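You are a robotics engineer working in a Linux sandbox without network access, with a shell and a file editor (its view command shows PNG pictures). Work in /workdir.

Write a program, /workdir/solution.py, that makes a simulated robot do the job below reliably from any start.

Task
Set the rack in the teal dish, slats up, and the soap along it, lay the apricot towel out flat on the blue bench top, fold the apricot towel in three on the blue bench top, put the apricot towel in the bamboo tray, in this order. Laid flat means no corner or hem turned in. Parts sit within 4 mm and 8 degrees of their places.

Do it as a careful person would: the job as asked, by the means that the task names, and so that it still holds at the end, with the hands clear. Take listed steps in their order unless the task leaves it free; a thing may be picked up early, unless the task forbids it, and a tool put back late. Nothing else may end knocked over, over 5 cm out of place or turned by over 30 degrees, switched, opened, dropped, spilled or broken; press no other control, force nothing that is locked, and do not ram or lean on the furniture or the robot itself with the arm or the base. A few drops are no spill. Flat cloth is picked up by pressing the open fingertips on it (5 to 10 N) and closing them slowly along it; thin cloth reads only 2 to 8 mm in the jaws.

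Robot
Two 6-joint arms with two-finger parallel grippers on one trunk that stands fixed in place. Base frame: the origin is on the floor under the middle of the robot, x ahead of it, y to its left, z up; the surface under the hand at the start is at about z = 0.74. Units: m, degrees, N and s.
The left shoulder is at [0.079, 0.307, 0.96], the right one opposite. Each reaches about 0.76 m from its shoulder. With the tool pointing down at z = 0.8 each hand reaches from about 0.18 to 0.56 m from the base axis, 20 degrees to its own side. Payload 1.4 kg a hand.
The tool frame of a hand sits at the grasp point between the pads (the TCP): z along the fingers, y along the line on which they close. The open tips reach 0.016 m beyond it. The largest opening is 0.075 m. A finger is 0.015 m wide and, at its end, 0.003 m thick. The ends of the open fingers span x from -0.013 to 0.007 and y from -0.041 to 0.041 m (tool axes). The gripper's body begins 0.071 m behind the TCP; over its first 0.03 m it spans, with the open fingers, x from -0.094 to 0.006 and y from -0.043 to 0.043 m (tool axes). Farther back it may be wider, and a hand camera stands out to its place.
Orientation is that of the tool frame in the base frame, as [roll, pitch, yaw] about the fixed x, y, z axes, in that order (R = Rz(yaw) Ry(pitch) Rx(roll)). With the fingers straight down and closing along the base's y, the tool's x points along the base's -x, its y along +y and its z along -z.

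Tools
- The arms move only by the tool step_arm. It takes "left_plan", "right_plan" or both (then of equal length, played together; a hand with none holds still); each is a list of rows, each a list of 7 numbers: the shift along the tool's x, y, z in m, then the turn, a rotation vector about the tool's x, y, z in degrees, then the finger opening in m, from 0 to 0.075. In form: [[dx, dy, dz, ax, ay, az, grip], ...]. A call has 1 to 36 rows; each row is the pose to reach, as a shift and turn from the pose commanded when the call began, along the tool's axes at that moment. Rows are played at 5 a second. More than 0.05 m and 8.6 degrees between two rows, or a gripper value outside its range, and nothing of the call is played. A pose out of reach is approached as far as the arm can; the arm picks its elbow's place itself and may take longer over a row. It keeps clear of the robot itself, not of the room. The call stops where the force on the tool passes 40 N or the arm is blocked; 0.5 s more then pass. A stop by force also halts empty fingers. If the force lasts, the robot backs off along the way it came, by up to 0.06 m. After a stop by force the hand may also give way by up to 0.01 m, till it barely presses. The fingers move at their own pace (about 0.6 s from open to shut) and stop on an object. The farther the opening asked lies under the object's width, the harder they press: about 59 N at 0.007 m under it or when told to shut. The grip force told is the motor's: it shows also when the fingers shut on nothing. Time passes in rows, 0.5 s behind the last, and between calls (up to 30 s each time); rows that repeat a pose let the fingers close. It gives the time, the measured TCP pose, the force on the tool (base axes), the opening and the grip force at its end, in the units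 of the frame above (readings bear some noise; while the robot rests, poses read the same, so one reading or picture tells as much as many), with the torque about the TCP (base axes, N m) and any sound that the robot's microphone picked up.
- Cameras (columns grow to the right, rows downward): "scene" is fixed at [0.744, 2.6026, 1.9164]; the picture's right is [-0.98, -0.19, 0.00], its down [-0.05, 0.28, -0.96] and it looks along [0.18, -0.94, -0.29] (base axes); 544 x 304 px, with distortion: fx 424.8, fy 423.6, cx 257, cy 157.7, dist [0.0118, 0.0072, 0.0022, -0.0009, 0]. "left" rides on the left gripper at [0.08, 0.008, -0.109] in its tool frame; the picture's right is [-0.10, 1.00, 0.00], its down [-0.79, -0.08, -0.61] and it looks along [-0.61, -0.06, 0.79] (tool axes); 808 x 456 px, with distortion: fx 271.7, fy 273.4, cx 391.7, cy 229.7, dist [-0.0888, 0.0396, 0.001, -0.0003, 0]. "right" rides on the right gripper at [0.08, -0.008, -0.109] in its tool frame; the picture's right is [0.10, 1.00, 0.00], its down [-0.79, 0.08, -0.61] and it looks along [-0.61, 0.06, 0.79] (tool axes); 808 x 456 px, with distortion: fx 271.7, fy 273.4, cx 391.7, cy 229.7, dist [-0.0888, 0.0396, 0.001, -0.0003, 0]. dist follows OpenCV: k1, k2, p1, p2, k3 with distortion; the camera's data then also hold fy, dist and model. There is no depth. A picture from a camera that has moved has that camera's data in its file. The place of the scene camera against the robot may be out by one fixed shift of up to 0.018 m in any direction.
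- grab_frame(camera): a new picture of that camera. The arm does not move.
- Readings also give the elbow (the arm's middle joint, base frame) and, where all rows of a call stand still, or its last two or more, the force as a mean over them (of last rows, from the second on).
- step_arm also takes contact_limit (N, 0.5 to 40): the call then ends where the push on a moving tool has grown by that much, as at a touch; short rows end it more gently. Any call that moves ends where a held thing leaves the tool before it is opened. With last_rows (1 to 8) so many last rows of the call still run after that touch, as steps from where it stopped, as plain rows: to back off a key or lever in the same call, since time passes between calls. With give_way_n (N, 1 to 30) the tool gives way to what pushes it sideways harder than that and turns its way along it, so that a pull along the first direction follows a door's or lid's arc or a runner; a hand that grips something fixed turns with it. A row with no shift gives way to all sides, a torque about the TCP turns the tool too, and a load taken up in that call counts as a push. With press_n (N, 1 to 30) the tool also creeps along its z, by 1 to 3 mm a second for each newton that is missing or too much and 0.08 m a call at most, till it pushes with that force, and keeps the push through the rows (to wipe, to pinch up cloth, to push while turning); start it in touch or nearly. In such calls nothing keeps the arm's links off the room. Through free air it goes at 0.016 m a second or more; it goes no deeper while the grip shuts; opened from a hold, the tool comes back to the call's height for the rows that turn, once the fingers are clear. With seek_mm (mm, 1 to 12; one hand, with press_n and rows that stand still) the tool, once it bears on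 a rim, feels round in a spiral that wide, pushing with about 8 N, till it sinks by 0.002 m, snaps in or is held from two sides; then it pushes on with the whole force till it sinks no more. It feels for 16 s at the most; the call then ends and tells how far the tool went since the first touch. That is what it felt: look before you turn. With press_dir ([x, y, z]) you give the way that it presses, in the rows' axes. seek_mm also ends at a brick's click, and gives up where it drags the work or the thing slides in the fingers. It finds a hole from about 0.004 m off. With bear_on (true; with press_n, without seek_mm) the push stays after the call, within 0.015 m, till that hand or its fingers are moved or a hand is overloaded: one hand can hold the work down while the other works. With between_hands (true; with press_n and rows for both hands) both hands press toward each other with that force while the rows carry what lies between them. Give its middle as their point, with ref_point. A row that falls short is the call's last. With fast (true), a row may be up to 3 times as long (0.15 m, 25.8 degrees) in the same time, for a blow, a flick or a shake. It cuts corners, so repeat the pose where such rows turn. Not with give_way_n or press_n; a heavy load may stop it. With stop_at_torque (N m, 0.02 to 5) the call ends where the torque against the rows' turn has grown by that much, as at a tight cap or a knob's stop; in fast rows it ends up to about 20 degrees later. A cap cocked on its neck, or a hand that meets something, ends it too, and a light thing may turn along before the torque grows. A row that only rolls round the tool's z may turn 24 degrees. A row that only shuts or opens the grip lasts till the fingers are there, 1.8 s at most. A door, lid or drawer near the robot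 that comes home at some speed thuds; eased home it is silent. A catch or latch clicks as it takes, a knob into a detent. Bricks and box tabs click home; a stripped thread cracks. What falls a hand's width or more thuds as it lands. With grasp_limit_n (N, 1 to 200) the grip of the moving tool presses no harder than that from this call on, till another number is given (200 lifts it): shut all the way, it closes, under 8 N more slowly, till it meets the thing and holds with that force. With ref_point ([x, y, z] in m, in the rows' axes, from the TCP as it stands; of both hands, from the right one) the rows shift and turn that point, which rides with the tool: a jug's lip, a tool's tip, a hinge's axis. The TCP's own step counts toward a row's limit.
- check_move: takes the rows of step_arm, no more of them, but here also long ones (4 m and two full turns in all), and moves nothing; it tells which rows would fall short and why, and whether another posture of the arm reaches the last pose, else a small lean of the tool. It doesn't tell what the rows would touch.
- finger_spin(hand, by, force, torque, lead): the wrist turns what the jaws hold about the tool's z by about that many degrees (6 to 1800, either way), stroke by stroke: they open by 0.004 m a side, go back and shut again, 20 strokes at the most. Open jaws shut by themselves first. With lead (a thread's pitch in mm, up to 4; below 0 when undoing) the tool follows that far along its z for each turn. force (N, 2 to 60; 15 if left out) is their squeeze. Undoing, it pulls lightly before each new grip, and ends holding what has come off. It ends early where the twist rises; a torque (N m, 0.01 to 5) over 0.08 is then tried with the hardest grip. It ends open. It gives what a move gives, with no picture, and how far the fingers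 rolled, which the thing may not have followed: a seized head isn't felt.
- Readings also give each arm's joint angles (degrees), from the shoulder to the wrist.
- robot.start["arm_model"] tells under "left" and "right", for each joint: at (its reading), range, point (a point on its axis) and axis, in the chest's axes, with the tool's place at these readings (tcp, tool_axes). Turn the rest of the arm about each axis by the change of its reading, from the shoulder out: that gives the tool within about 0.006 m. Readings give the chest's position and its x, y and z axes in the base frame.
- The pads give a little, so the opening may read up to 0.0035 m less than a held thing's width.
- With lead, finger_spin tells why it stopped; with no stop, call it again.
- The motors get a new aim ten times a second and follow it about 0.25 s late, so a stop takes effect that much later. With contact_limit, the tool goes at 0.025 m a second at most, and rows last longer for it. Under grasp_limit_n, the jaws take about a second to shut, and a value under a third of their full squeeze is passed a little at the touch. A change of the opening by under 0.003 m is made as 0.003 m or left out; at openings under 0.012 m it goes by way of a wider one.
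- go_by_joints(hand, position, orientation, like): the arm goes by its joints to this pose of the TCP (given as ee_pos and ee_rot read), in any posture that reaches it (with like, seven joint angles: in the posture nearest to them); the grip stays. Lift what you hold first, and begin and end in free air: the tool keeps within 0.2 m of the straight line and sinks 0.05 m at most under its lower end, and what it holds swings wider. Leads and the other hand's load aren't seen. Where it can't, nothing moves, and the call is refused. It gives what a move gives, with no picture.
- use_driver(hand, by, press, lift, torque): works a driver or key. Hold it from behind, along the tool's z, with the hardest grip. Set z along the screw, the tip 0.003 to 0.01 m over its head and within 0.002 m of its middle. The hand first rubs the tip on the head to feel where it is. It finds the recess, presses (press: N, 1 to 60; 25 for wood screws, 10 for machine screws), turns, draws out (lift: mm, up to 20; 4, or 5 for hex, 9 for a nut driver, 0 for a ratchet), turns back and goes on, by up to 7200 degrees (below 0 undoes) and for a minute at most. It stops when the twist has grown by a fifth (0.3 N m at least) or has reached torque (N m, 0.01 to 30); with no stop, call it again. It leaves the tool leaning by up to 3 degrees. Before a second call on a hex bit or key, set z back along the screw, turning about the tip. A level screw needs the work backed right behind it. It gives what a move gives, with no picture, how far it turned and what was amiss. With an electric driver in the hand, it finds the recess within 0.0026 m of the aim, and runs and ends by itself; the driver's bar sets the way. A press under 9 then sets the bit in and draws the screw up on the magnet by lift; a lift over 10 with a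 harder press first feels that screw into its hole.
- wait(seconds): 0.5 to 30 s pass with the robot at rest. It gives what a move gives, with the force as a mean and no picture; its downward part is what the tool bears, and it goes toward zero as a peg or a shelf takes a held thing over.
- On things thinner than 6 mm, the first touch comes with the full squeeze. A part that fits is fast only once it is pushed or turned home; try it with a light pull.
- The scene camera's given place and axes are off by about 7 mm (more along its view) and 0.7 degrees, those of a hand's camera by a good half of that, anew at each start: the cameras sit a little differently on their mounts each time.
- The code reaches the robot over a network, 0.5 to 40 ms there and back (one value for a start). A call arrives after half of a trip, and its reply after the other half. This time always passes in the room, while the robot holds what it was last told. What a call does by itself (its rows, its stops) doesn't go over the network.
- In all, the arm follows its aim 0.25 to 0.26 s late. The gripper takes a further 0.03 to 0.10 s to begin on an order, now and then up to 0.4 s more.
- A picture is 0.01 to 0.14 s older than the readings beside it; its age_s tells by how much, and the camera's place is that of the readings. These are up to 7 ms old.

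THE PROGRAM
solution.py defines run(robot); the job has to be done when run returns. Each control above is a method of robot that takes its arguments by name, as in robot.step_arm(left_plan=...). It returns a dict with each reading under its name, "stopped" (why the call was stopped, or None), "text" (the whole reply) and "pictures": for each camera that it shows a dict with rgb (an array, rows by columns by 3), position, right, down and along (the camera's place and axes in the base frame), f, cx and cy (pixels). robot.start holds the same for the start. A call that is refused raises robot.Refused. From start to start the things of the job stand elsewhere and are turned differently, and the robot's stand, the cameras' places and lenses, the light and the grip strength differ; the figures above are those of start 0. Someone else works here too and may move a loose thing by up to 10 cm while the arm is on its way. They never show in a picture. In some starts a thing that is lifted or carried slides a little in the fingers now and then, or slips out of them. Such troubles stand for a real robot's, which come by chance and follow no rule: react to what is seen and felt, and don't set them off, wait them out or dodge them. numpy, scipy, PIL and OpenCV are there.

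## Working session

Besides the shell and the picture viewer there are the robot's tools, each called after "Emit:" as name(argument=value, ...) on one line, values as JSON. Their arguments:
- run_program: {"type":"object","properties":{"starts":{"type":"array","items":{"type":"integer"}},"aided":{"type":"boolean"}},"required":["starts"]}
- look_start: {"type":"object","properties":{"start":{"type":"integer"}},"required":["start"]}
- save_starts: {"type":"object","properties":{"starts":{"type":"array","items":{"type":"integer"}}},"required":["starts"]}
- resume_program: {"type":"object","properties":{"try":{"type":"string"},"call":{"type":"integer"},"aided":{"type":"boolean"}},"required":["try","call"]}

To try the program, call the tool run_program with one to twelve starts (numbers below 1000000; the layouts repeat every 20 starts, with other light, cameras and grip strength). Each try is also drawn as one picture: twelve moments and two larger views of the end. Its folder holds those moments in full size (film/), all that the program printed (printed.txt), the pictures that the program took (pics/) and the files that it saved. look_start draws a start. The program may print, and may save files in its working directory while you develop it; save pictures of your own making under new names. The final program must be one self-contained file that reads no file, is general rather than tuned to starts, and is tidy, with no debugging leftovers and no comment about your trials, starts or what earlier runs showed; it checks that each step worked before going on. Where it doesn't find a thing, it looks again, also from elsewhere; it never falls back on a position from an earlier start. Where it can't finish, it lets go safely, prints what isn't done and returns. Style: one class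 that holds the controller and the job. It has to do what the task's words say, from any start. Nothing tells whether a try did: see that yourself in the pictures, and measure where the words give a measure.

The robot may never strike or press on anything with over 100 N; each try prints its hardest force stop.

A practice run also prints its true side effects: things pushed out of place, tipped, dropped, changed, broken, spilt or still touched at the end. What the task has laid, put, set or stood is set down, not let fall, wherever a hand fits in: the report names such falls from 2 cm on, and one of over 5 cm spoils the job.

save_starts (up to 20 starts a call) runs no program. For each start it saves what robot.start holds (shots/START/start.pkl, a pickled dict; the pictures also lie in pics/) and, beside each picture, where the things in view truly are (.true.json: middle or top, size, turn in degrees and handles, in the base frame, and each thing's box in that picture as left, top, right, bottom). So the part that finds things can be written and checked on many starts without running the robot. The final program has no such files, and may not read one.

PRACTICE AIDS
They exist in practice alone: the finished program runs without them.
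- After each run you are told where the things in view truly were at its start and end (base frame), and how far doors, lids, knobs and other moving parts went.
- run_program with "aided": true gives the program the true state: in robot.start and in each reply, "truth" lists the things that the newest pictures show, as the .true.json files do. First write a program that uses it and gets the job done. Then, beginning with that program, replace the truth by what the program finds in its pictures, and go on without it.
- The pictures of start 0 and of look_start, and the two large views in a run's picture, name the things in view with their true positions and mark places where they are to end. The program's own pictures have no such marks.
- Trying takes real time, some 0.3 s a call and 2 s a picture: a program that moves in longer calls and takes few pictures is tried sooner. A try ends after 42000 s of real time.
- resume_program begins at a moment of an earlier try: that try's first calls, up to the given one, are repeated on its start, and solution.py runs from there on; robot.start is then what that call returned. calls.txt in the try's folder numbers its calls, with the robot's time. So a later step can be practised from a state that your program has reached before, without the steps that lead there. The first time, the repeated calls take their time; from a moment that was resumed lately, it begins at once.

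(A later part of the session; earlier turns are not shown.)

```bash
cd /workdir/dev; cat part2_vision.py part3_parts.py
```

```text
    # ------------------------------------------------------------------ pictures

    @staticmethod
    def picture_axes(picture):
        u, _, vt = np.linalg.svd(np.array([picture["right"], picture["down"], picture["along"]], float).T)
        return u @ vt

    @staticmethod
    def sample(image, pixels):
        pixels = np.asarray(pixels, np.float32)
        values = cv2.remap(image, pixels.reshape(len(pixels), -1, 2), None, cv2.INTER_LINEAR,
                           borderMode=cv2.BORDER_REPLICATE)
        return values.reshape(pixels.shape[:-1] + image.shape[2:])

    @staticmethod
    def rays(view, pixels):
        """Directions (x, y, 1) in the camera's frame, by the lens figures as told."""
        picture = view.picture
        if not len(pixels):
            return np.zeros((0, 3))
        matrix = np.array([[picture["f"], 0, picture["cx"]], [0, picture["fy"], picture["cy"]], [0, 0, 1.0]])
        flat = cv2.undistortPointsIter(np.asarray(pixels, float).reshape(-1, 1, 2), matrix,
                                       np.asarray(picture["dist"], float), None, None, (3, 25, 1e-6)).reshape(-1, 2)
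        return np.c_[flat, np.ones(len(flat))]

    def aim(self, view, arm, play):
        """Set the view's tool and camera pose and lens correction from an arm model."""
        shift, axes = self.mount[view.hand]
        view.tool = self.forward(view.hand, view.q + arm[:6] + play)
        view.place = view.tool[0] + view.tool[1] @ (shift + arm[6:9] / 1000)
        view.axes = view.tool[1] @ axes @ turn(arm[9:12])
        view.scale = np.array([1 + arm[12] / 100] * 2 + [1.0])
        view.shift = np.r_[arm[13:15] / view.picture["f"], 0.0]

    @staticmethod
    def project(view, points):
        """Pixels of points in the base frame; points out of view land far outside the picture."""
        picture = view.picture
        local = (np.atleast_2d(points) - view.place) @ view.axes
        depth = np.maximum(local[:, 2], 0.4 * np.hypot(local[:, 0], local[:, 1]) + 1e-6)
        x, y, _ = ((local / depth[:, None] - view.shift) / view.scale).T
        k1, k2, p1, p2, k3 = picture["dist"]
        r2 = x * x + y * y
        radial = 1 + r2 * (k1 + r2 * (k2 + r2 * k3))
        return np.c_[picture["f"] * (x * radial + 2 * p1 * x * y + p2 * (r2 + 2 * x * x)) + picture["cx"],
                     picture["fy"] * (y * radial + p1 * (r2 + 2 * y * y) + 2 * p2 * x * y) + picture["cy"]]

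    def cast(self, view, pixels, height=0.0):
        """Where pixels meet the level at a height over the bench top."""
        way = (self.rays(view, pixels) * view.scale + view.shift) @ view.axes.T
        return view.place + way * ((TOP + height - view.place[2]) / np.minimum(way[:, 2], -1e-3))[:, None]

    def over_bench(self, points, margin=0.0):
        place, axes = self.thing("bench")
        return (np.abs((np.atleast_2d(points) - place) @ axes)[:, :2] < np.array(SIZE["bench"][:2]) / 2 + margin).all(1)

    def sort_colours(self, view):
        """Take the picture's colours relative to the bench's, and mark what has which colour."""
        smooth = cv2.GaussianBlur(view.picture["rgb"].astype(np.float32), (0, 0), 0.8) + 6.0
        rows, columns = np.indices(smooth.shape[:2], dtype=np.float32)
        outward = ((columns - view.picture["cx"]) ** 2 + (rows - view.picture["cy"]) ** 2) / 400.0 ** 2
        grid = np.s_[4::8, 4::8]
        ground = self.cast(view, np.c_[columns[grid].ravel(), rows[grid].ravel()])
        if "bench" in self.found:
            inner = self.over_bench(ground, -0.03)
        else:
            inner = (np.abs(ground[:, 0] - 0.58) < 0.22) & (np.abs(ground[:, 1] - 0.1) < 0.4)
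        logs, far = np.log(smooth[grid].reshape(-1, 3)), outward[grid].ravel()
        tint = logs[:, [0, 2]] - logs[:, 1:2]
        colour = self.bench_colour.get(view.hand)
        level = np.log(150.0)
        if inner.sum() > 30:
            inner &= (logs[:, 1] > np.percentile(logs[inner, 1], 90) - 0.7)
            if colour is None:
                colour = np.array([np.median(tint[inner], axis=0), [0.0, 0.0]])
            basis = np.c_[np.ones(len(far)), far]
            for spread in (0.1, 0.07, 0.06):
                near = inner & (np.abs(tint - basis @ colour) < spread).all(1)
                unclipped = near & (logs.max(1) < np.log(252.0))
                a = basis[unclipped]
                colour = colour + np.linalg.solve(a.T @ a + 30 * np.eye(2), a.T @ (tint[unclipped] - a @ colour))
            if near.sum() > 30:
                level = np.median(logs[near, 1])
                self.bench_colour[view.hand] = colour
        if colour is None:
            raise RuntimeError("the bench is not in view")
        tints = np.exp(colour[0] + outward[..., None] * colour[1]).astype(np.float32)
        view.relative = smooth / (np.float32(np.exp(level)) * np.dstack([tints[..., 0], np.ones_like(rows), tints[..., 1]]))
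        r, g, b = np.moveaxis(view.relative, 2, 0)
        red, blue = np.log(r / g), np.log(b / g)
        glare = (smooth[..., 2] > 252) & (smooth[..., 0] < smooth[..., 1] + 2) & (smooth[..., 1] > 215)
        view.dark = view.relative.max(2) < 0.45
        view.mask = {
            "bench": ((red < 0.09) & (red > -0.15) & (np.abs(blue) < 0.09) & (g > 0.35)) | glare,
            "dish": (red < -0.17) & (blue < -0.02) & (g > 0.16),
            "soap": (red > 0.11) & (blue > -0.045) & (red + 2.2 * blue > 0.09) & (r > 0.5) & ~glare,
            "basket": (red > 0.0) & (red < 0.19) & (blue < -0.17) & (blue < -0.06 - red) & (g > 0.3),
            "wood": (red > 0.2) & (blue < -0.22) & (red < 0.3 - 0.35 * blue) & (red > -0.42 * blue) & (g > 0.25),
            "towel": (red > 0.42) & (blue < -0.27) & (red > 0.3 - 0.35 * blue) & (blue < -0.42 * red) & (r > 0.2),
        }
        coarse = self.over_bench(ground).reshape(rows[grid].shape).astype(np.uint8)
        view.mask["basket"] &= cv2.resize(coarse, rows.shape[::-1], interpolation=cv2.INTER_NEAREST) > 0
        view.mask["rack"] = view.mask["tray"] = view.mask["wood"]
        view.contrast = {"bench": g + b - r, "dish": g - r, "soap": r + b - 2 * g, "rack": r - b, "tray": r - b,
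                         "basket": g - b, "towel": r - b}

    def outline(self, view, name, region, beside):
        """Rays through the region's outline, at the places where the mask beside lies outside it."""
        contours, _ = cv2.findContours(region, cv2.RETR_EXTERNAL, cv2.CHAIN_APPROX_NONE)
        if not contours:
            return np.zeros((0, 3))
        pixels = np.vstack(contours)[:, 0].astype(np.float32)
        if name != "bench":
            filled = cv2.fillConvexPoly(np.zeros_like(region), cv2.convexHull(pixels.astype(np.int32)), 1)
            if name == "rack":
                core = cv2.erode(filled, np.ones((5, 5), np.uint8))
                pixels = pixels[core[pixels[:, 1].astype(int), pixels[:, 0].astype(int)] == 0]
                region = filled
        pixels = pixels[(pixels > 4).all(1) & (pixels < np.array(region.shape[::-1]) - 5).all(1)]
        pixels = pixels[::6 if name in ("bench", "tray", "basket") else max(2, len(pixels) // 130)]
        if len(pixels) < 4:
            return np.zeros((0, 3))
        soft = cv2.blur(region.astype(np.float32), (7, 7))
        normal = np.stack([self.sample(soft, pixels - d) - self.sample(soft, pixels + d) for d in 2 * np.eye(2)], 1)
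        normal /= np.linalg.norm(normal, axis=1, keepdims=True) + 1e-9
        steps = np.arange(-4.0, 4.1, 0.5)
        profile = self.sample(view.contrast[name], pixels[:, None] + normal[:, None] * steps[:, None])
        fall = profile[:, :-2] - profile[:, 2:]
        fall = np.maximum(fall - 0.45 * fall.max(1, keepdims=True), 0) + 1e-9
        if name == "dish":
            fall *= np.cumsum(fall[:, ::-1], 1)[:, ::-1] < 0.8 * fall.sum(1, keepdims=True) + fall
        offset = (fall * steps[1:-1]).sum(1) / fall.sum(1)
        keep = (np.abs(offset) < 2.9) & (self.sample(beside.astype(np.float32), pixels + 5 * normal) > 0.5)
        return self.rays(view, (pixels + normal * offset[:, None])[keep])

    def fingertips(self, view):
        """Once for each hand: rays through both fingertips, with the points in the tool frame that they show."""
        opening, found, shifts = self.width(view.hand), [], []
        if opening < 0.06 or view.hand in self.tips_known:
            return []
        for side in (-1, 1):
            point = np.array([0.006, side * (opening / 2 + 0.0017), TIP[2]])
            u, v = self.project(view, view.tool[0] + view.tool[1] @ point)[0].round().astype(int)
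            window = np.s_[v - 28:v + 36, u - 30:u + 30]
            patch = cv2.resize(view.relative[window].max(2), None, fx=4, fy=4)
            behind, finger = np.percentile(patch, 75), np.percentile(patch, 4)
            _, labels = cv2.connectedComponents((patch < (behind + finger) / 2).astype(np.uint8))
            if behind < 2 * finger or not labels[-1].any():
                continue
            ys, xs = np.nonzero(labels == np.bincount(labels[-1][labels[-1] > 0]).argmax())
            top = ys.min()
            if not 8 < top < len(patch) - 45 or not 11 < np.ptp(xs[ys == top + 40]) / 4 < 17:
                continue
            pixel = [u - 30 + xs[ys == top + 8].mean() / 4 - 0.375, v - 28 + top / 4 - 0.5]
            if view.mask["bench"][int(pixel[1]) - 8:int(pixel[1]) - 4, int(pixel[0]) - 5:int(pixel[0]) + 6].all():
                found.append((self.rays(view, [pixel])[0], point))
                shifts.append(np.subtract(pixel, (u, v)))
        if len(found) < 2 or np.linalg.norm(shifts[0] - shifts[1]) > 10:
            return []
        self.tips_known.add(view.hand)
        return found

    # ------------------------------------------------------------------ fitting outlines

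    def thing(self, name, values=None):
        """Pose of a thing that stands on the bench."""
        x, y, yaw = self.state[SLOT[name]] if values is None else values
        return np.array([x / 1000, y / 1000, TOP]), rot(2, yaw)

    @staticmethod
    def pair(view, name, pose, rays, gate):
        """Pair outline rays with the nearest edges of the thing's shape; drop those over gate pixels off."""
        local = (SHAPE[name] @ pose[1].T + pose[0] - view.place) @ view.axes
        true = rays * view.scale + view.shift
        if name == "bench":
            x, y, _ = (view.place - pose[0]) @ pose[1]
            near, right, left = (int(v) for v in (x > SHAPE[name][0, 0], y > SHAPE[name][0, 1], y < SHAPE[name][2, 1]))
            edges = np.array([(near, 2 + near), (right, 4 + right), (2 + left, 6 + left), (5, 7)])
            a, b = local[edges[:, 0]], local[edges[:, 1]]
            normal = np.cross(a, b)
            off = np.abs(true @ normal.T) / np.hypot(normal[:, 0], normal[:, 1])
            off[(true @ np.cross(normal, a).T < 0) | (true @ np.cross(b, normal).T < 0)] = 9.0
            nearest, off = off.argmin(1), off.min(1)
        else:
            flat = local[:, :2] / np.maximum(local[:, 2:], 0.01)
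            hull = cv2.convexHull(flat.astype(np.float32), returnPoints=False)[:, 0]
            edges = np.c_[hull, np.roll(hull, -1)]
            along = flat[edges[:, 1]] - flat[edges[:, 0]]
            normal = along[:, ::-1] * [1, -1] / (np.linalg.norm(along, axis=1, keepdims=True) + 1e-9)
            off = true[:, :2] @ normal.T - (normal * flat[edges[:, 0]]).sum(1)
            nearest, off = off.argmax(1), np.abs(off.max(1))
        keep = off * view.picture["f"] < gate
        return rays[keep], edges[nearest[keep]]

    @staticmethod
    def misfit(view, name, pose, rays, edges):
        """Pixel distances of paired rays from their edges."""
        local = (SHAPE[name] @ pose[1].T + pose[0] - view.place) @ view.axes
        a, b = local[edges[:, 0]], local[edges[:, 1]]
        normal = a[:, [1, 2, 0]] * b[:, [2, 0, 1]] - a[:, [2, 0, 1]] * b[:, [1, 2, 0]]
        return ((normal * (rays * view.scale + view.shift)).sum(1) * view.picture["f"]
                / (np.hypot(normal[:, 0], normal[:, 1]) + 1e-12))

    def fit(self, view, name, rays, start, spread, gates=(60, 30, 15, 8, 5, 3, 3)):
        """Fit a thing's pose to its outline; spread: how far (mm, degrees) it may move along and about its axes."""
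        spread = np.asarray(spread, float)
        free, change = np.flatnonzero(spread), np.zeros(6)

        def pose(c):
            return start[0] + start[1] @ c[:3] / 1000, start[1] @ turn(c[3:])

        information = np.diag(spread[free] ** -2.0)
        for gate in gates:
            paired = self.pair(view, name, pose(change), rays, gate)
            error = self.misfit(view, name, pose(change), *paired)
            slope = np.stack([(self.misfit(view, name, pose(change + 0.05 * np.eye(6)[i]), *paired) - error) / 0.05
                              for i in free], 1)
            weighted = slope.T / (4.0 + (6.0 * error / gate) ** 2)
            information = weighted @ slope + np.diag(spread[free] ** -2.0)
            change[free] -= np.linalg.solve(information, weighted @ error + change[free] / spread[free] ** 2)
        doubt = np.zeros(6)
        doubt[free] = np.sqrt(np.diag(np.linalg.inv(information)))
        return SimpleNamespace(pose=pose(change), rays=rays, doubt=doubt,
                               agreeing=len(self.pair(view, name, pose(change), rays, 3.0)[0]))

    def patches(self, view, name):
        """The patches of a thing's colour that lie over the bench: (mask, middle, length, width)."""
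        mask = cv2.morphologyEx(view.mask[name].astype(np.uint8), cv2.MORPH_OPEN, np.ones((2, 2), np.uint8))
        gap = {"rack": 7, "dish": 41, "basket": 41}.get(name, 1)
        joined = cv2.dilate(mask, np.ones((gap, gap), np.uint8))
        _, labels, stats, middles = cv2.connectedComponentsWithStats(joined)
        found = []
        for i in 1 + np.argsort(-stats[1:, 4])[:10]:
            region = ((labels == i) & (mask > 0)).astype(np.uint8)
            if region.sum() < 120 or not self.over_bench(self.cast(view, middles[i:i + 1], 0.02), 0.01)[0]:
                continue
            ground = self.cast(view, cv2.convexHull(cv2.findNonZero(region))[:, 0], 0.7 * SIZE[name][2])
            middle, sides, _ = cv2.minAreaRect(ground[:, :2].astype(np.float32))
            found.append((region, np.array(middle), max(sides), min(sides)))
        return found

    def search(self, view, name, height=0.0, beside=None):
        """Find a thing that stands at a height over the bench, wherever it is in the picture."""
        length, width, _ = SIZE[name]
        best = None
        for region, middle, long_side, short_side in self.patches(view, name):
            if not (0.7 * length < long_side < 1.15 * length + 0.04 and 0.5 * width < short_side < 1.15 * width + 0.04):
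                continue
            rays = self.outline(view, name, region, view.mask["bench"] if beside is None else beside)
            if len(rays) < 20:
                continue
            for yaw in (0, 45, 90, 135):
                match = self.fit(view, name, rays, (at(middle, height), rot(2, yaw)), [60, 60, 6, 0, 0, 40])
< truncated lines 254-334 >
...= merge @ z, z[play]
        self.aim(view, z[arm], view.play)
        return merge @ covariance @ merge.T

    def look(self, hand):
        """Take a picture, refine the model with it and note which things it shows."""
        picture = self.robot.grab_frame(camera=hand)["pictures"][hand]
        shift, axes = self.mount[hand]
        tool_axes = self.picture_axes(picture) @ axes.T
        view = SimpleNamespace(hand=hand, picture=picture, play=np.zeros(6),
                               q=self.inverse(hand, picture["position"] - tool_axes @ shift, tool_axes)[0])
        self.aim(view, self.state[SLOT[hand]], view.play)
        self.sort_colours(view)
        bench = cv2.morphologyEx(view.mask["bench"].astype(np.uint8), cv2.MORPH_OPEN, np.ones((3, 3), np.uint8))
        _, labels, stats, _ = cv2.connectedComponentsWithStats(bench)
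        bench = ((stats[:, 4] > 1500)[labels] & (labels > 0)).astype(np.uint8)
        rays = self.outline(view, "bench", bench, ~(view.mask["towel"] | view.mask["wood"]))
        if "bench" not in self.found:
            self.place_bench(view, rays)
        seen, tips, view.state = {"bench": (rays, None)}, self.fingertips(view), self.state
        joints = np.arange(6) + SLOT[hand].start
        self.covariance[joints, joints] += (0.3 * JOINT_PLAY) ** 2
        rough = self.covariance[joints, joints].sum() > 5
        self.adjust(view, seen, tips, (45, 45, 30, 20, 12, 8, 5) if rough else (14, 9, 5))
        for name in sorted(self.on_bench):
            match = None
            if name in self.found:
                match = self.track(view, name, self.thing(name, view.state[SLOT[name]]), [12, 12, 2, 0, 0, 6])
            if match is None or match.agreeing < 0.8 * len(match.rays):
                match = self.search(view, name) or match
            if match and unit(view.place - match.pose[0])[2] > 0.5:
                yaw, before = heading(match.pose[1][:, 0]), self.state[SLOT[name]][2]
                seen[name] = (match.rays, np.r_[match.pose[0][:2] * 1000, before + wrap(yaw - before, 90 if name == "basket" else 180)])
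        self.covariance = self.adjust(view, seen, tips, (10, 6, 4, 3, 3))
        self.state, self.play[hand] = view.state, view.play
        self.found |= set(seen)
        view.seen, view.evidence = set(seen), seen
        return view


    # ------------------------------------------------------------------ finding things

    def survey(self):
        """Look over the bench from several postures, so that both arms are modelled."""
        for x, y, z, yaw in ((0.32, 0.22, 0.99, -10), (0.42, 0.27, 0.97, -75), (0.36, 0.16, 0.92, 20)):
            self.follow({hand: [(np.array([x, 0.04 + y * SIDE[hand], z]), facing(yaw * SIDE[hand]), OPEN)]
                         for hand in HANDS}, hold=1)
            for hand in HANDS:
                self.look(hand)

    def park(self, hands):
        """Take hands up and out of the way."""
        hands = [hand for hand in hands if np.linalg.norm(self.pose(hand)[0] - self.rest_pose(hand)[0]) > 0.03]
        if hands:
            self.rise(hands, 0.12)
            self.follow({hand: [(*self.rest_pose(hand), None)] for hand in hands})

    def lookouts(self, first):
        """Pictures of the bench from one place after another, beginning with the given hand."""
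        for x, y, z, yaw, tilt in ((0.33, 0.13, 0.95, -10, 0), (0.42, 0.3, 0.98, -60, 10), (0.3, 0.3, 0.99, 15, 5),
                                   (0.5, 0.1, 0.98, -25, 25), (0.26, 0.05, 0.93, -30, 0), (0.55, 0.35, 0.98, 10, 25)):
            for hand in (first, OTHER[first]):
                self.park([OTHER[hand]])
                self.rise([hand], 0.12)
                self.move(hand, np.array([x, y * SIDE[hand], z]), facing(yaw * SIDE[hand], tilt), hold=1)
                yield self.look(hand)

    def find(self, name, hand):
        """Look from place to place until a thing that stands on the bench is seen."""
        if not any(name in view.seen for view in self.lookouts(hand)):
            raise RuntimeError(f"the {name} is not to be seen")

    # ------------------------------------------------------------------ rack and soap

    def place_of(self, name):
        """Where a part belongs."""
        place, axes = self.thing("dish")
        return at(place + axes @ self.rack_offset * (0.7 if name == "soap" else 0.0), SEAT[name]), axes

    @staticmethod
    def grasp_pose(pose, flip, tilt, above=0.0):
        """TCP pose for taking a part by its long sides."""
        axes = facing(heading(pose[1][:, 0]) + flip, tilt)
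        return pose[0] + [0, 0, GRASP_HEIGHT + above] - axes @ TIP, axes

    def plan_carry(self, source, target, hands=HANDS):
        """The hand, the flips at both ends and the tilt that best reach both poses, or None."""
        options = []
        for hand in hands:
            for tilt in (0, 8, -8, 16, 24, 32):
                ends = [max((min(self.slack(hand, *self.grasp_pose(pose, flip, tilt, above)) for above in (0.0, 0.06)), flip)
                            for flip in (0, 180)) for pose in (source, target)]
                room = min(ends[0][0], ends[1][0])
                if room > 3:
                    options.append((min(room, 18) - 0.3 * abs(tilt), hand, ends[0][1], ends[1][1], tilt))
        return max(options)[1:] if options else None

    def distance(self, name, points):
        """How far points lie outside a thing, seen from above."""
        place, axes = self.thing(name)
        beyond = np.abs((points - place) @ axes)[..., :2] - np.array(SIZE[name][:2]) / 2
        return np.linalg.norm(np.maximum(beyond, 0), axis=-1) + np.minimum(beyond.max(-1), 0)

    def room_for_part(self, spot, source):
        """Whether a part that comes from source can be set down at a spot."""
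        return self.distance("bench", spot) < -0.06 and all(
            self.distance(name, spot) > 0.07 or np.linalg.norm(self.thing(name)[0] - source) < 0.01 for name in self.on_bench)

    def halfway(self, source, target):
        """A free spot on the bench from which a part can be carried on, where no single carry does it."""
        near = self.thing("bench")[0][0] - SIZE["bench"][0] / 2
        spots = [(at((x, y), 0.0), rot(2, yaw)) for x in np.arange(near + 0.07, 0.62, 0.03)
                 for y in self.thing("bench")[0][1] + np.arange(-0.2, 0.16, 0.03) for yaw in (0, 45, 90, 135)]
        for spot in sorted(spots, key=lambda spot: np.linalg.norm(spot[0] - [0.4, 0.0, TOP])):
            if self.room_for_part(spot[0], source[0]) and self.plan_carry(source, spot) and self.plan_carry(spot, target):
                return spot
        raise RuntimeError("a part is out of reach")

    def part_seen(self, view, name):
        """A part's pose in the picture: on the bench, or in or on the dish."""
        if name in view.seen:
            return self.thing(name)
        beside = view.mask["bench"] | view.mask["dish"] | (view.mask["wood"] & (name == "soap"))
        match = self.track(view, name, self.place_of(name), [12, 12, 4, 8, 8, 8], beside, margin=24)
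        if match is None or match.agreeing < 0.75 * len(match.rays):
            match = self.search(view, name, SEAT[name], beside) or match
        if match is None or match.doubt[:2].max() > 2.5:
            return None
        return match.pose

    def pick(self, name, source, target):
        """Take a part up. Returns (hand, the part's pose in the tool frame), or None with empty hands."""
        opening = SIZE[name][1] + 0.016
        for _ in range(6):
            plan = self.plan_carry(source, target) or self.plan_carry(source, self.halfway(source, target))
            hand, flip, _, tilt = plan
            hover = self.grasp_pose(source, flip, tilt, 0.035)
            self.park([OTHER[hand]])
            if np.linalg.norm(self.pose(hand)[0] - hover[0]) > 0.02 or np.linalg.norm(turn_of(hover[1] @ self.pose(hand)[1].T)) > 12:
                self.rise([hand], 0.08)
                self.move(hand, hover[0] + [0, 0, 0.04], hover[1], opening)
            self.move(hand, *hover, opening, pace=0.025, hold=1)
            seen = self.part_seen(self.look(hand), name)
            if seen is None:
                return None
            twist = wrap(heading(seen[1][:, 0]) - heading(source[1][:, 0]), 180)
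            near = np.linalg.norm(seen[0] - source[0]) < 0.008 and abs(twist) < 8
            source = seen[0], rot(2, heading(source[1][:, 0]) + twist)
            if near:
                break
        else:
            return None
        grasp = self.grasp_pose(source, flip, tilt)
        self.settle(hand, *self.grasp_pose(source, flip, tilt, 0.016), 0.002, 3)
        if not self.move(hand, *grasp, pace=0.006, contact_limit=8):
            self.settle(hand, *grasp, 0.0008, 4)
        if abs(self.pose(hand)[0][2] - grasp[0][2]) < 0.003:
            self.set_grip([hand], 0.0, 6, grasp_limit_n=25)
            place, axes = self.pose(hand)
            inside = axes.T @ (source[0] + [0, 0, 0.012] - place) * [1, 0, 1] - axes.T @ [0, 0, 0.012]
            if self.holds(hand, name):
                self.on_bench.discard(name)
                self.move(hand, place + [0, 0, TOP + CARRY_HEIGHT - source[0][2]], axes)
                return hand, (inside, grasp[1].T @ source[1])
        self.set_grip([hand], OPEN, 3)
        self.rise([hand], 0.08)
        return None

    def holds(self, hand, name):
        return -0.007 < self.width(hand) - SIZE[name][1] < 0.006

    def held_pose(self, view, name, held):
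        """A held part's pose in the tool frame, corrected by the picture."""
        place, axes = view.tool
        beside = view.mask["bench"] | view.mask["dish"] | (view.mask["wood"] & (name == "soap"))
        match = self.track(view, name, (place + axes @ held[0], axes @ held[1]), [10, 2, 3, 1.5, 6, 2], beside, margin=30)
        return held if match is None else (axes.T @ (match.pose[0] - place), axes.T @ match.pose[1])

    def carry_pose(self, hand, held, target, above):
        """TCP pose that has the held part level, that high over the target."""
        poses = []
        for flip in (0, 180):
            axes = target[1] @ rot(2, flip) @ held[1].T
            poses.append((target[0] + [0, 0, above] - axes @ held[0], axes))
        return max(poses, key=lambda pose: self.slack(hand, *pose))

    def put(self, hand, name, held, spot=None):
        """Carry the held part to its place, or to a spot on the bench, and set it down."""
        clear, low = (0.018 if name == "rack" else 0.01), 0.0015
        above, trims = clear, 0
        for attempt in range(14):
            target = spot or self.place_of(name)
            far = np.linalg.norm((self.tip(hand) - target[0])[:2]) > 0.018
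            if far:
                above = clear
            goal = self.carry_pose(hand, held, target, TOP + CARRY_HEIGHT - target[0][2] if far else above)
            if self.slack(hand, *goal) < 0 and not spot:
                spot = self.halfway_in_hand(hand, held)
                continue
            if far:
                self.rise([hand], CARRY_HEIGHT + GRASP_HEIGHT)
                self.move(hand, *goal, pace=0.025, hold=1)
            else:
                self.settle(hand, *goal, *((0.0015, 2) if above == clear else (0.0008, 4)))
            if not self.holds(hand, name):
                break
            view = self.look(hand)
            held = self.held_pose(view, name, held)
            if not spot and "dish" not in view.seen:
                self.rise([hand], 0.09 + 0.005 * attempt)
                self.look(hand)
                above = clear
                continue
            target = spot or self.place_of(name)
            off = self.carry_pose(hand, held, target, above)[0] - self.pose(hand)[0]
            if far or np.linalg.norm(off) > (0.004 if above == clear else 0.006):
                above = clear
            elif above == clear:
                self.settle(hand, *self.carry_pose(hand, held, target, clear - 0.003), 0.001, 4)
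                self.settle(hand, *self.carry_pose(hand, held, target, 0.005), 0.0012, 2)
                if self.pose(hand)[0][2] < self.carry_pose(hand, held, target, 0.009)[0][2]:
                    above = low
            elif np.hypot(*off[:2]) < 0.0012 + 0.0003 * trims:
                break
            else:
                trims += 1
        else:
            self.move(hand, self.pose(hand)[0] - [0, 0, self.tip(hand)[2] - TOP - GRASP_HEIGHT], contact_limit=4)
        self.set_grip([hand], SIZE[name][1] + 0.01, 3)
        place = self.pose(hand)[0]
        self.follow({hand: [(place + [0, 0, 0.02], None, None), (place + [0, 0, 0.045], None, OPEN)]}, pace=0.012, hold=2)

    def halfway_in_hand(self, hand, held):
        """A free spot on the bench that the hand reaches with the part as it holds it."""
        place, axes = self.pose(hand)
        spots = [(at(place + rot(2, a)[:, 0] * r, 0.0), rot(2, heading((axes @ held[1])[:, 0])))
                 for r in (0.0, 0.04, 0.08, 0.12, 0.16) for a in range(0, 360, 30)]
        for spot in spots:
            if self.room_for_part(spot[0], place) and self.slack(hand, *self.carry_pose(hand, held, spot, 0.02)) > 3:
                return spot
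        raise RuntimeError("no free spot for a part")

    def seat(self, name):
        """Bring a part to its place and check it there; again if it isn't well within the limits."""
        source, hand = (self.thing(name) if name in self.found else None), "right" if name == "rack" else "left"
        for attempt in range(8):
            if "dish" not in self.found:
                self.find("dish", hand)
            if source is None:
                source = next(filter(None, (self.part_seen(view, name) for view in self.lookouts(hand))), None)
            if source is None:
                raise RuntimeError(f"the {name} is not to be seen")
            taken = self.pick(name, source, self.place_of(name))
            if taken:
                hand, held = taken
                direct = self.slack(hand, *self.carry_pose(hand, held, self.place_of(name), 0.02)) > 0
                self.put(hand, name, held, None if direct else self.halfway(source, self.place_of(name)))
            view = self.look(hand)
            source = self.part_seen(view, name) if taken else None
            if source is None or "dish" not in view.seen:
                continue
            place, axes = self.place_of(name)
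            off = source[0] - place
            twist = wrap(heading(source[1][:, 0]) - heading(axes[:, 0]), 180)
            level = abs(off[2]) < 0.004 and source[1][2, 2] > np.cos(np.radians(5))
            if level and np.hypot(*off[:2]) < 0.0022 + 0.0003 * attempt and abs(twist) < 4.5:
                if name == "rack":
                    self.rack_offset = axes.T @ off * [1, 1, 0]
                return
        raise RuntimeError(f"the {name} would not sit in its place")
```

```bash
cd /workdir/dev; sed -n 250,338p part2_vision.py
```

```text
            if len(rays) < 20:
                continue
            for yaw in (0, 45, 90, 135):
                match = self.fit(view, name, rays, (at(middle, height), rot(2, yaw)), [60, 60, 6, 0, 0, 40])
                sure = match.doubt[:2].max() < 3 and match.doubt[5] < 3
                if sure and match.agreeing > max(0.8 * len(rays), best.agreeing if best else 0):
                    best = match
        return best

    def track(self, view, name, pose, spread, beside=None, margin=14):
        """Find a thing near where it is expected, also if only part of it shows."""
        hull = cv2.convexHull(self.project(view, SHAPE[name] @ pose[1].T + pose[0]).clip(-2000, 3000).astype(np.int32))
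        near = cv2.fillConvexPoly(np.zeros(view.dark.shape, np.uint8), hull, 1)
        near = cv2.dilate(near, np.ones((2 * margin + 1,) * 2, np.uint8))
        region = cv2.morphologyEx(view.mask[name].astype(np.uint8) & near, cv2.MORPH_OPEN, np.ones((2, 2), np.uint8))
        if region.sum() < 100:
            return None
        rays = self.outline(view, name, region, view.mask["bench"] if beside is None else beside)
        if len(rays) < 15:
            return None
        match = self.fit(view, name, rays, pose, spread, (margin + 4, margin, 8, 5, 3, 3))
        return match if match.agreeing > max(14, 0.6 * len(rays)) else None

    def place_bench(self, view, rays):
        """A first guess of the bench's place, from its outline."""
        def score(x, y):
            pose = self.thing("bench", (x, y, 0.0))
            error = self.misfit(view, "bench", pose, *self.pair(view, "bench", pose, rays, 30))
            return (1 - (error / 30) ** 2).sum()

        guesses = [(x, y) for x in range(440, 801, 30) for y in range(-150, 401, 30)]
        self.state[SLOT["bench"]] = (*max(guesses, key=lambda guess: score(*guess)), 0.0)
        self.found.add("bench")

    def adjust(self, view, seen, tips, gates):
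        """One Kalman update of the arm model and the things' places; seen: {name: (rays, guessed place)}.

        Each picture has its own joint play, and each thing may have jumped since the last one.
        """
        loose = [name for name in seen if name != "bench"]
        play = slice(SLOTS, SLOTS + 6)
        jump = {name: slice(play.stop + 3 * i, play.stop + 3 * i + 3) for i, name in enumerate(loose)}
        prior = np.r_[self.state, np.zeros(6 + 3 * len(loose))]
        z = np.r_[view.state, view.play, np.zeros(3 * len(loose))]
        for name in loose:
            z[jump[name]] = seen[name][1] - z[SLOT[name]]
        jump_spread = {name: np.array([100.0, 100.0, 60.0]) for name in loose}
        known = np.linalg.inv(self.covariance)
        arm = SLOT[view.hand]

        def pose(v, name):
            return self.thing(name, v[SLOT[name]] + (v[jump[name]] if name in jump else 0.0))

        def errors(v, pairs):
            self.aim(view, v[arm], v[play])
            parts = [self.misfit(view, name, pose(v, name), *pairs[name]) for name in seen]
            for ray, point in tips:
                local = (view.tool[0] + view.tool[1] @ point - view.place) @ view.axes
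                parts.append((local / local[2] - ray * view.scale - view.shift)[:2] * view.picture["f"])
            return np.concatenate(parts)

        for count, gate in enumerate(gates):
            self.aim(view, z[arm], z[play])
            pairs = {name: self.pair(view, name, pose(z, name), seen[name][0], gate) for name in seen}
            error = errors(z, pairs)
            slope = np.zeros((len(error), len(z)))
            for i in np.r_[(arm, *(SLOT[name] for name in seen))]:
                slope[:, i] = (errors(z + 0.02 * (np.arange(len(z)) == i), pairs) - error) / 0.02
            slope[:, play] = slope[:, arm][:, :6]
            for name in loose:
                slope[:, jump[name]] = slope[:, SLOT[name]]
            noise = np.concatenate([np.full(len(pairs[name][0]), max(EDGE_NOISE[name], gate / 1.5)) for name in seen])
            weight = np.r_[noise ** -2.0 / (1 + (2.5 * error[:len(noise)] / gate) ** 2), np.full(2 * len(tips), 3.0)]
            belief = block_diag(known, np.diag(np.concatenate([JOINT_PLAY, *jump_spread.values()]) ** -2.0))
            covariance = np.linalg.inv(belief + (slope.T * weight) @ slope)
            z = z - covariance @ (belief @ (z - prior) + (slope.T * weight) @ error)
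            if count == len(gates) - 3:
                for name in loose:
                    doubt = covariance[jump[name], jump[name]] + np.eye(3)
                    if name in self.found and z[jump[name]] @ np.linalg.solve(doubt, z[jump[name]]) < 12:
                        jump_spread[name] = np.array([0.6, 0.6, 0.5])
        merge = np.eye(SLOTS, len(z))
        for name in loose:
            merge[SLOT[name], jump[name]] = np.eye(3)
        view.state, view.play = merge @ z, z[play]
        self.aim(view, z[arm], view.play)
        return merge @ covariance @ merge.T

    def look(self, hand):
```

```bash
cd /workdir/dev; cat part4_cloth.py part5_clothsight.py
```

```text
    # ------------------------------------------------------------------ handling cloth

    def obstacle_height(self, point, margin):
        """Height of what stands on the bench within a margin of a point."""
        return max(tall * (self.distance(name, point) < margin) for name, tall in STANDING.items())

    def can_be(self, hand, place, axes):
        """Whether the arm reaches a TCP pose with its camera clear of the bench and what stands on it."""
        camera = place + axes @ CAMERA_BODY
        return self.slack(hand, place, axes) > 3 and camera[2] - TOP - self.obstacle_height(camera, 0.035) > 0.033

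    def pinch_pose(self, hand, tip, along=None):
        """The easiest TCP pose with both fingertips level at a point, closing along a heading if it can."""
        radial, options = heading(tip - SHOULDER[hand]), []
        for yaw in radial + np.arange(-90, 91, 7.5):
            for tilt in np.arange(0, 43, 3):
                axes = facing(yaw, tilt)
                place = tip - axes @ TIP
                if min(self.slack(hand, place + [0, 0, up], axes) for up in (0.0, 0.04)) > 3:
                    if self.can_be(hand, place, axes):
                        miss = abs(wrap(yaw + 90 - along, 180)) if along is not None else 0.0
                        options.append((tilt + miss + 0.2 * abs(yaw - radial), place, axes))
                    break
        return min(options, key=lambda option: option[0])[1:] if options else None

    def air_pose(self, hand, tip, least=0.0, roll=0.0, lean=0.0):
        """TCP pose with the fingertips at a point, tilted outward by least or by as much as the reach needs."""
        best, tilt = None, least
        while tilt < 104:
            axes = rot(2, heading(tip - SHOULDER[hand])) @ rot(1, -tilt) @ rot(0, lean) @ rot(2, roll) @ DOWN
            room = self.slack(hand, tip - axes @ TIP, axes, joints=5)
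            if best is None or room > best[0]:
                best = room, tip - axes @ TIP, axes
            if room > 7:
                break
            tilt += np.clip((7 - room) / 4, 0.4, 6.0)
        return best[1:]

    @staticmethod
    def attitude(hand, place, axes):
        """The tilt, roll and lean of a TCP pose, as air_pose takes them."""
        local = rot(2, -heading(place + axes @ TIP - SHOULDER[hand])) @ axes @ DOWN
        pitch, lean, roll = Rotation.from_matrix(local).as_euler("YXZ", degrees=True)
        return np.array([-pitch, roll, lean])

    def sweep(self, paths, attitudes, speed=0.15):
        """Lead one or both hands' fingertips along equally many points each, starting and ending gently."""
        lines = {hand: np.array([self.tip(hand), *path]) for hand, path in paths.items()}
        legs = np.max([np.linalg.norm(np.diff(line, axis=0), axis=1) for line in lines.values()], 0)
        marks = np.r_[0, np.cumsum(legs + 1e-6)]
        changes = {hand: (self.attitude(hand, *self.pose(hand)), np.array(attitudes[hand], float)) for hand in paths}
        count = int(max(marks[-1] / speed * 5, *(np.abs(b - a).max() / 7 for a, b in changes.values()))) + 5
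        pace = np.minimum(1.0, np.minimum(np.arange(count) + 0.5, np.arange(count)[::-1] + 0.5) / 5)
        along = np.cumsum(pace) / pace.sum() * marks[-1]
        rows = {}
        for hand, line in lines.items():
            tips = np.stack([np.interp(along, marks, line[:, k]) for k in range(3)], 1)
            start, end = changes[hand]
            rows[hand] = [(*self.air_pose(hand, tip, *(start + (end - start) * part)), self.grip[hand])
                          for tip, part in zip(tips, np.minimum(1.0, along / min(marks[-1], 0.4)))]
        return self.play_rows(rows)

    def press(self, hand, openings, force, give):
        """Press the fingertips down while they go through these openings; give: how far a leaning hand slides for it."""
        axes = self.pose(hand)[1]
        back = axes.T @ (axes[:, 2] * [-give, -give, 0.0])
        plan = [[float(v) for v in (*(back * (i + 1) / len(openings)), 0, 0, 0, opening)] for i, opening in enumerate(openings)]
        self.step(**{hand + "_plan": plan}, press_n=force, press_dir=[float(v) for v in -axes[2]], grasp_limit_n=200)
        self.grip[hand], self.lead[hand] = float(openings[-1]), np.zeros(6)

    def pinch(self, hand, place, axes, opening=0.05, force=7, pile=0.006):
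        """Pinch up cloth that lies up to pile high under a TCP pose, from just above; tells whether it is in the jaws."""
        self.move(hand, place + [0, 0, pile + 0.004], axes, opening, pace=0.015)
        for attempt in range(3):
            before = self.tip(hand)[2]
            self.press(hand, [opening] * 8, force, 0.0 if attempt else 0.01)
            if self.tip(hand)[2] < max(TOP + min(pile, 0.016) + 0.004, before - 0.003 if attempt else 0.0):
                break
        if self.tip(hand)[2] > TOP + pile + 0.006:
            return False
        self.press(hand, [*np.arange(opening - 0.006, 0.0115, -0.006), 0.0], force, 0.02)
        self.move(hand, self.pose(hand)[0] + [0, 0, 0.035], pace=0.015)
        return self.has_cloth(hand)

    def has_cloth(self, hand):
        return 0.0012 < self.width(hand) < 0.026 and self.grip[hand] == 0.0

    def let_go(self, hands, opening=OPEN):
        """Open hands and draw them up, back and sideways out of the cloth."""
        self.set_grip(hands, opening, 3)
        paths, attitudes = {}, {}
        for hand in hands:
            self.hold[hand] = None
            place, axes = self.pose(hand)
            clear = self.tip(hand) + axes[:, 0] * [0, 0.06, 0] - 0.025 * axes[:, 2] + [0, 0, 0.025]
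            paths[hand], attitudes[hand] = [clear, clear + [-0.03, 0.015 * SIDE[hand], 0.05]], self.attitude(hand, place, axes)
        self.sweep(paths, attitudes, 0.13)

    def take_from_basket(self):
        """Pinch the towel up out of its basket, off its middle so that one corner will hang lowest."""
        hand = "right"
        if "basket" not in self.found:
            self.find("basket", hand)
        self.park([OTHER[hand]])
        for attempt in range(8):
            place, axes = self.thing("basket")
            ways = sorted((axes @ [i, j, 0] for i in (-1, 1) for j in (-1, 1)),
                          key=lambda way: np.linalg.norm(place + 0.1 * way - [0.52, 0.0, TOP]))
            way = ways[attempt // 2]
            pose = self.pinch_pose(hand, place + 0.035 * way, heading(way) + 90)
            if pose is None:
                continue
            self.rise([hand], 0.1)
            self.follow({hand: [(pose[0] + [0, 0, up], pose[1], 0.052) for up in (0.11, 0.07)]}, hold=1)
            self.look(hand)
            if np.linalg.norm(self.thing("basket")[0] - place) > 0.012:
                continue
            if self.pinch(hand, *pose, 0.052, pile=0.024):
                self.hold[hand] = "anywhere"
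                self.on_bench.discard("basket")
                self.sweep({hand: [at(self.tip(hand), 0.08), at(place, 0.2), at(place, 0.47), at(HANG[hand], HANG_HEIGHT)]},
                           {hand: (0, SIDEWAYS[hand], 0)}, 0.16)
                return
            self.set_grip([hand], OPEN)

    def lowest_end(self, view, hung, near):
        """How the lowest end of a towel that hangs from a point shows, taken to lie as far off as the point near.

        Gives the ray to its tip, and the width and middle of its lowest few centimetres.
        """
        mask = cv2.morphologyEx(view.mask["towel"].astype(np.uint8), cv2.MORPH_OPEN, np.ones((2, 2), np.uint8))
        contours = [c[:, 0] for c in cv2.findContours(mask, cv2.RETR_EXTERNAL, cv2.CHAIN_APPROX_NONE)[0]
                    if cv2.contourArea(c) > 150]
        if not contours:
            return None
        ways = (self.rays(view, np.vstack(contours)) * view.scale + view.shift) @ view.axes.T
        ahead = unit((near - view.place) * [1, 1, 0])
        points = view.place + ways * ((near - view.place) @ ahead / np.maximum(ways @ ahead, 1e-3))[:, None]
        points = points[(np.linalg.norm((points - hung)[:, :2], axis=1) < 0.16) & (np.abs(hung[2] - points[:, 2] - 0.36) < 0.2)]
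        if len(points) < 30:
            return None
        tip = points[points[:, 2] < points[:, 2].min() + 0.002].mean(0)
        sideways = np.cross([0, 0, 1], ahead)
        across = (points - tip)[points[:, 2] < tip[2] + 0.04] @ sideways
        across = across[np.abs(across) < 0.07]
        return SimpleNamespace(ray=(view.place, tip), width=np.ptp(across), yaw=heading(tip - view.place),
                               aside=sideways * np.clip((across.min() + across.max()) / 2, -0.02, 0.02))

    @staticmethod
    def crossing(rays):
        """The point nearest to some rays, each through two points, and how far it is from each."""
        across = [np.eye(3) - np.outer(unit(b - a), unit(b - a)) for a, b in rays]
        point = np.linalg.solve(sum(across), sum(m @ a for m, (a, _) in zip(across, rays)))
        return point, np.array([np.linalg.norm(m @ (point - a)) for m, (a, _) in zip(across, rays)])

    def sight_corner(self, hand):
        """Look at the hanging towel's lowest corner from all sides that the hand reaches: (corner, sightings)."""
        holder = OTHER[hand]
        hung = self.tip(holder)
        radial, corner, sights = heading(hung - SHOULDER[hand]), at(hung, 0.17), []
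        self.rise([hand], 0.15)
        for swing in (35, 13, -10, -32, -55):
            yaw = radial + swing * SIDE[hand]
            back, tilt = (0.14, 62) if sights else (0.17, 52)
            middle = at((corner + hung) / 2, corner[2] - TOP + 0.06)
            self.move(hand, middle - back * rot(2, yaw)[:, 0], facing(yaw, tilt), OPEN, hold=1)
            sight = self.lowest_end(self.look(hand), hung, corner)
            while not sights and self.has_cloth(holder):
                drop = min(0.1 if sight is None else sight.ray[1][2] - TOP - 0.18, hung[2] - TOP - 0.42)
                if drop < 0.07:
                    break
                self.sweep({holder: [hung - [0, 0, drop]]}, {holder: self.attitude(holder, *self.pose(holder))}, 0.1)
                hung = self.tip(holder)
                sight = self.lowest_end(self.look(hand), hung, corner)
            if not self.has_cloth(holder):
                return None, []
            if sight:
                sights.append(sight)
                corner = self.crossing([s.ray for s in sights[-3:]])[0] if len(sights) > 1 else sight.ray[1]
                if np.linalg.norm((corner - hung)[:2]) > 0.15:
                    corner = sight.ray[1]
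        if len(sights) < 3:
            return None, []
        while True:
            corner, misses = self.crossing([s.ray for s in sights])
            if misses.max() < 0.01 or len(sights) == 3:
                return corner, sorted(sights, key=lambda sight: sight.width)
            del sights[misses.argmax()]

    def take_lowest(self, hand):
        """Take the lowest corner of the towel that hangs from the other hand, as nearly edge on as can be."""
        corner, sights = self.sight_corner(hand)
        for attempt, sight in enumerate(sights[:3]):
            yaw, hung = sight.yaw, self.tip(OTHER[hand])
            ahead = rot(2, yaw)[:, 0]
            axes = next((a for a in (facing(yaw, tilt) for tilt in (85, 78, 72, 66, 58))
                         if all(self.can_be(hand, corner + [0, 0, 0.015] - back * ahead, a) for back in (0.0, 0.045, 0.09))), None)
            if axes is None:
                continue
            now = self.pose(hand)[0]
            ring = [corner + [0, 0, 0.06] - 0.14 * rot(2, a)[:, 0] for a in np.linspace(heading(corner - now), yaw, 4)[1:]]
            self.follow({hand: [(p, facing(heading(corner - p), 66), OPEN) for p in ring]
                        + [(corner + [0, 0, 0.015] - 0.09 * ahead, axes, OPEN)]}, hold=2)
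            fresh = self.lowest_end(self.look(hand), hung, corner)
            if fresh is None or np.linalg.norm(fresh.ray[1] - corner) > 0.08:
                continue
            goal = fresh.ray[1] + fresh.aside + [0, 0, 0.015] + 0.004 * ahead
            self.note("fresh", fresh.ray[1], round(yaw), round(fresh.width, 3))
            self.follow({hand: [(goal - 0.06 * ahead, axes, None), (goal, axes, None)]}, pace=0.02, hold=1)
            self.set_grip([hand], 0.0, 4, grasp_limit_n=200)
            if self.has_cloth(hand) and self.width(hand) < (0.008 if attempt else 0.0055):
                self.hold[hand] = "hanging"
                return True
            self.set_grip([hand], OPEN, 2)
            self.move(hand, goal - 0.1 * ahead, axes, pace=0.025)
        return False

    # ------------------------------------------------------------------ seeing the towel on the bench

    def views_of(self, points, back=0.08, height=0.17, tilt=32.0):
        """For each hand a picture of the bench around a point, from behind it, so that the fingers hide little."""
        self.rise(list(points), min(height, 0.1))
        ways = {}
        for hand, point in points.items():
            tip = at(point - back * unit((point - SHOULDER[hand]) * [1, 1, 0]), height)
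            ways[hand] = [(*self.air_pose(hand, tip, tilt), OPEN)]
        self.follow(ways, hold=1)
        return [self.look(hand) for hand in points]

    def chart(self, views, height=0.003):
        """The bench from above in cells of CELL: where cloth and bare bench show, and the cloth's outlines, largest first."""
        origin = self.thing("bench")[0][:2] - np.array(SIZE["bench"][:2]) / 2
        shape = (np.array(SIZE["bench"][:2]) / CELL).astype(int)
        points = np.c_[origin + np.indices(shape).reshape(2, -1).T * CELL, np.full(shape.prod(), TOP + height)]
        off_wood = ((self.distance("tray", points) > 0.015) & (self.distance("dish", points) > 0.015)).reshape(shape)
        votes, orange = np.zeros(shape), np.zeros(shape, bool)
        for view in views:
            pixels = self.project(view, points).reshape(*shape, 2)
            r, g, b = np.moveaxis(self.sample(view.relative, pixels), 2, 0)
            inside = ((pixels > 2) & (pixels < np.array(view.dark.shape[::-1]) - 3)).all(2)
            towel = inside & (self.sample(view.mask["towel"].astype(np.float32), pixels) > 0.5)
            warm = inside & off_wood & (r > 1.36 * b) & (r > 1.12 * g) & (r > 0.55)
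            bare = inside & (r < 1.36 * b) & (b > 0.3) & (b > 0.8 * g) & ~towel
            votes += ((towel | warm) * 1.0 - bare) / np.linalg.norm(points - view.place, axis=1).reshape(shape) ** 3
            orange |= towel
        near = cv2.dilate(orange.astype(np.uint8), np.ones((25, 25), np.uint8)) > 0
        cloth = cv2.morphologyEx(((votes > 0) & near).astype(np.uint8), cv2.MORPH_OPEN, np.ones((2, 2), np.uint8))
        contours = sorted(cv2.findContours(cloth, cv2.RETR_EXTERNAL, cv2.CHAIN_APPROX_NONE)[0], key=cv2.contourArea, reverse=True)
        return SimpleNamespace(origin=origin, cloth=cloth, bare=votes < 0,
                               outlines=[origin + c[:, 0, ::-1] * CELL for c in contours if cv2.contourArea(c) * CELL ** 2 > 0.0012])

    @staticmethod
    def cells(chart, layer, points):
        """A layer of a chart at points; False off the chart."""
        index = np.round((np.atleast_2d(points)[:, :2] - chart.origin) / CELL).astype(int)
        inside = ((index >= 0) & (index < layer.shape)).all(1)
        return inside & (layer[tuple(np.where(inside, index.T, 0))] > 0)

    def corners_in(self, chart):
        """Square corners of the cloth against the bare bench: (place, heading into the cloth, length of the shorter leg)."""
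        found = []
        for outline in chart.outlines:
            ring = np.vstack([outline, outline[:1]])
            marks = np.r_[0, np.cumsum(np.linalg.norm(np.diff(ring, axis=0), axis=1))]
            line = np.stack([np.interp(np.arange(0, marks[-1], CELL), marks, ring[:, k]) for k in range(2)], 1)
            ahead, behind = np.roll(line, -12, 0) - line, np.roll(line, 12, 0) - line
            sharp = (ahead * behind).sum(1) / (np.linalg.norm(ahead, axis=1) * np.linalg.norm(behind, axis=1) + 1e-9)
            for i in np.flatnonzero((sharp > -0.45) & (sharp >= np.max([np.roll(sharp, k) for k in range(-8, 9)], 0))):
                legs = []
                for sense in (1, -1):
                    run = line[(i + sense * np.arange(3, 50)) % len(line)]
                    middle = run[:17].mean(0)
                    way = np.linalg.svd(run[:17] - middle)[2][0]
                    way = way * np.sign(way @ (middle - line[i]))
                    astray = np.abs((run - middle) @ [way[1], -way[0]]) > 0.0022 + 0.00007 * np.arange(len(run))
                    legs.append((middle, way, (3 + np.argmax(np.r_[astray, True])) * CELL))
                (p, u, m), (q, v, n) = legs
                if abs(u @ v) > 0.3 or min(m, n) < 0.038:
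                    continue
                corner = p + u * np.linalg.solve(np.c_[u, -v], q - p)[0]
                steps = np.arange(0.0, 0.036, 0.005)[:, None]
                outside = np.vstack([corner + steps * u - 0.008 * v, corner + steps * v - 0.008 * u])
                filled = self.cells(chart, chart.cloth, corner + (steps + 0.006) * (u + v) / 1.4).all()
                if filled and self.cells(chart, chart.bare, outside).mean() > 0.75 and np.linalg.norm(corner - line[i]) < 0.007:
                    found.append((at(corner, 0.0), heading(u + v), min(m, n)))
        return found

    def edge_near(self, chart, point, outward):
        """Where the cloth ends against the bare bench, on the line through a point; None if that doesn't show."""
        steps, ends = np.arange(-0.06, 0.06, CELL), []
        for aside in np.arange(-0.08, 0.081, 0.01):
            line = point + aside * np.cross([0, 0, 1], outward) + steps[:, None] * outward
            cloth = np.flatnonzero(self.cells(chart, chart.cloth, line))
            if len(cloth) > 3 and self.cells(chart, chart.bare, line)[cloth[-1]:cloth[-1] + 5].any():
                ends.append(steps[cloth[-1]] + CELL / 2)
        return point + np.median(ends) * outward if len(ends) > 3 else None

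    @staticmethod
    def measure(chart):
        """The largest piece of cloth in a chart: its span from left to right and its depth, and how true its corners are."""
        if not chart.outlines:
            return None
        outline = chart.outlines[0].astype(np.float32)
        ahead, across, _ = rot(2, wrap(cv2.minAreaRect(outline)[2], 90)).T
        local = outline @ np.array([ahead, across])[:, :2].T
        corners = {(i, j): at(outline[(local @ [i, j]).argmax()], 0.0) for i in (-1, 1) for j in (-1, 1)}
        low, high = np.percentile(local, [8, 92], axis=0)
        return SimpleNamespace(chart=chart, ahead=ahead, across=across, corners=corners, area=cv2.contourArea(outline),
                               middle=at(np.array([ahead, across]).T @ (low + high) / 2, 0.0),
                               depth=high[0] - low[0], span=high[1] - low[1], extent=np.ptp(local, axis=0),
                               diagonal=min(np.linalg.norm(corners[1, j] - corners[-1, -j]) for j in (-1, 1)))

    def inspect(self, middle):
        """Measure the towel with both hands' cameras, from above and behind a point."""
        points = {hand: middle + [-0.07, 0.16 * SIDE[hand], 0.0] for hand in HANDS}
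        towel = self.measure(self.chart(self.views_of(points, 0.14, 0.3, 22)))
        self.note("inspect", towel)
        return towel
```

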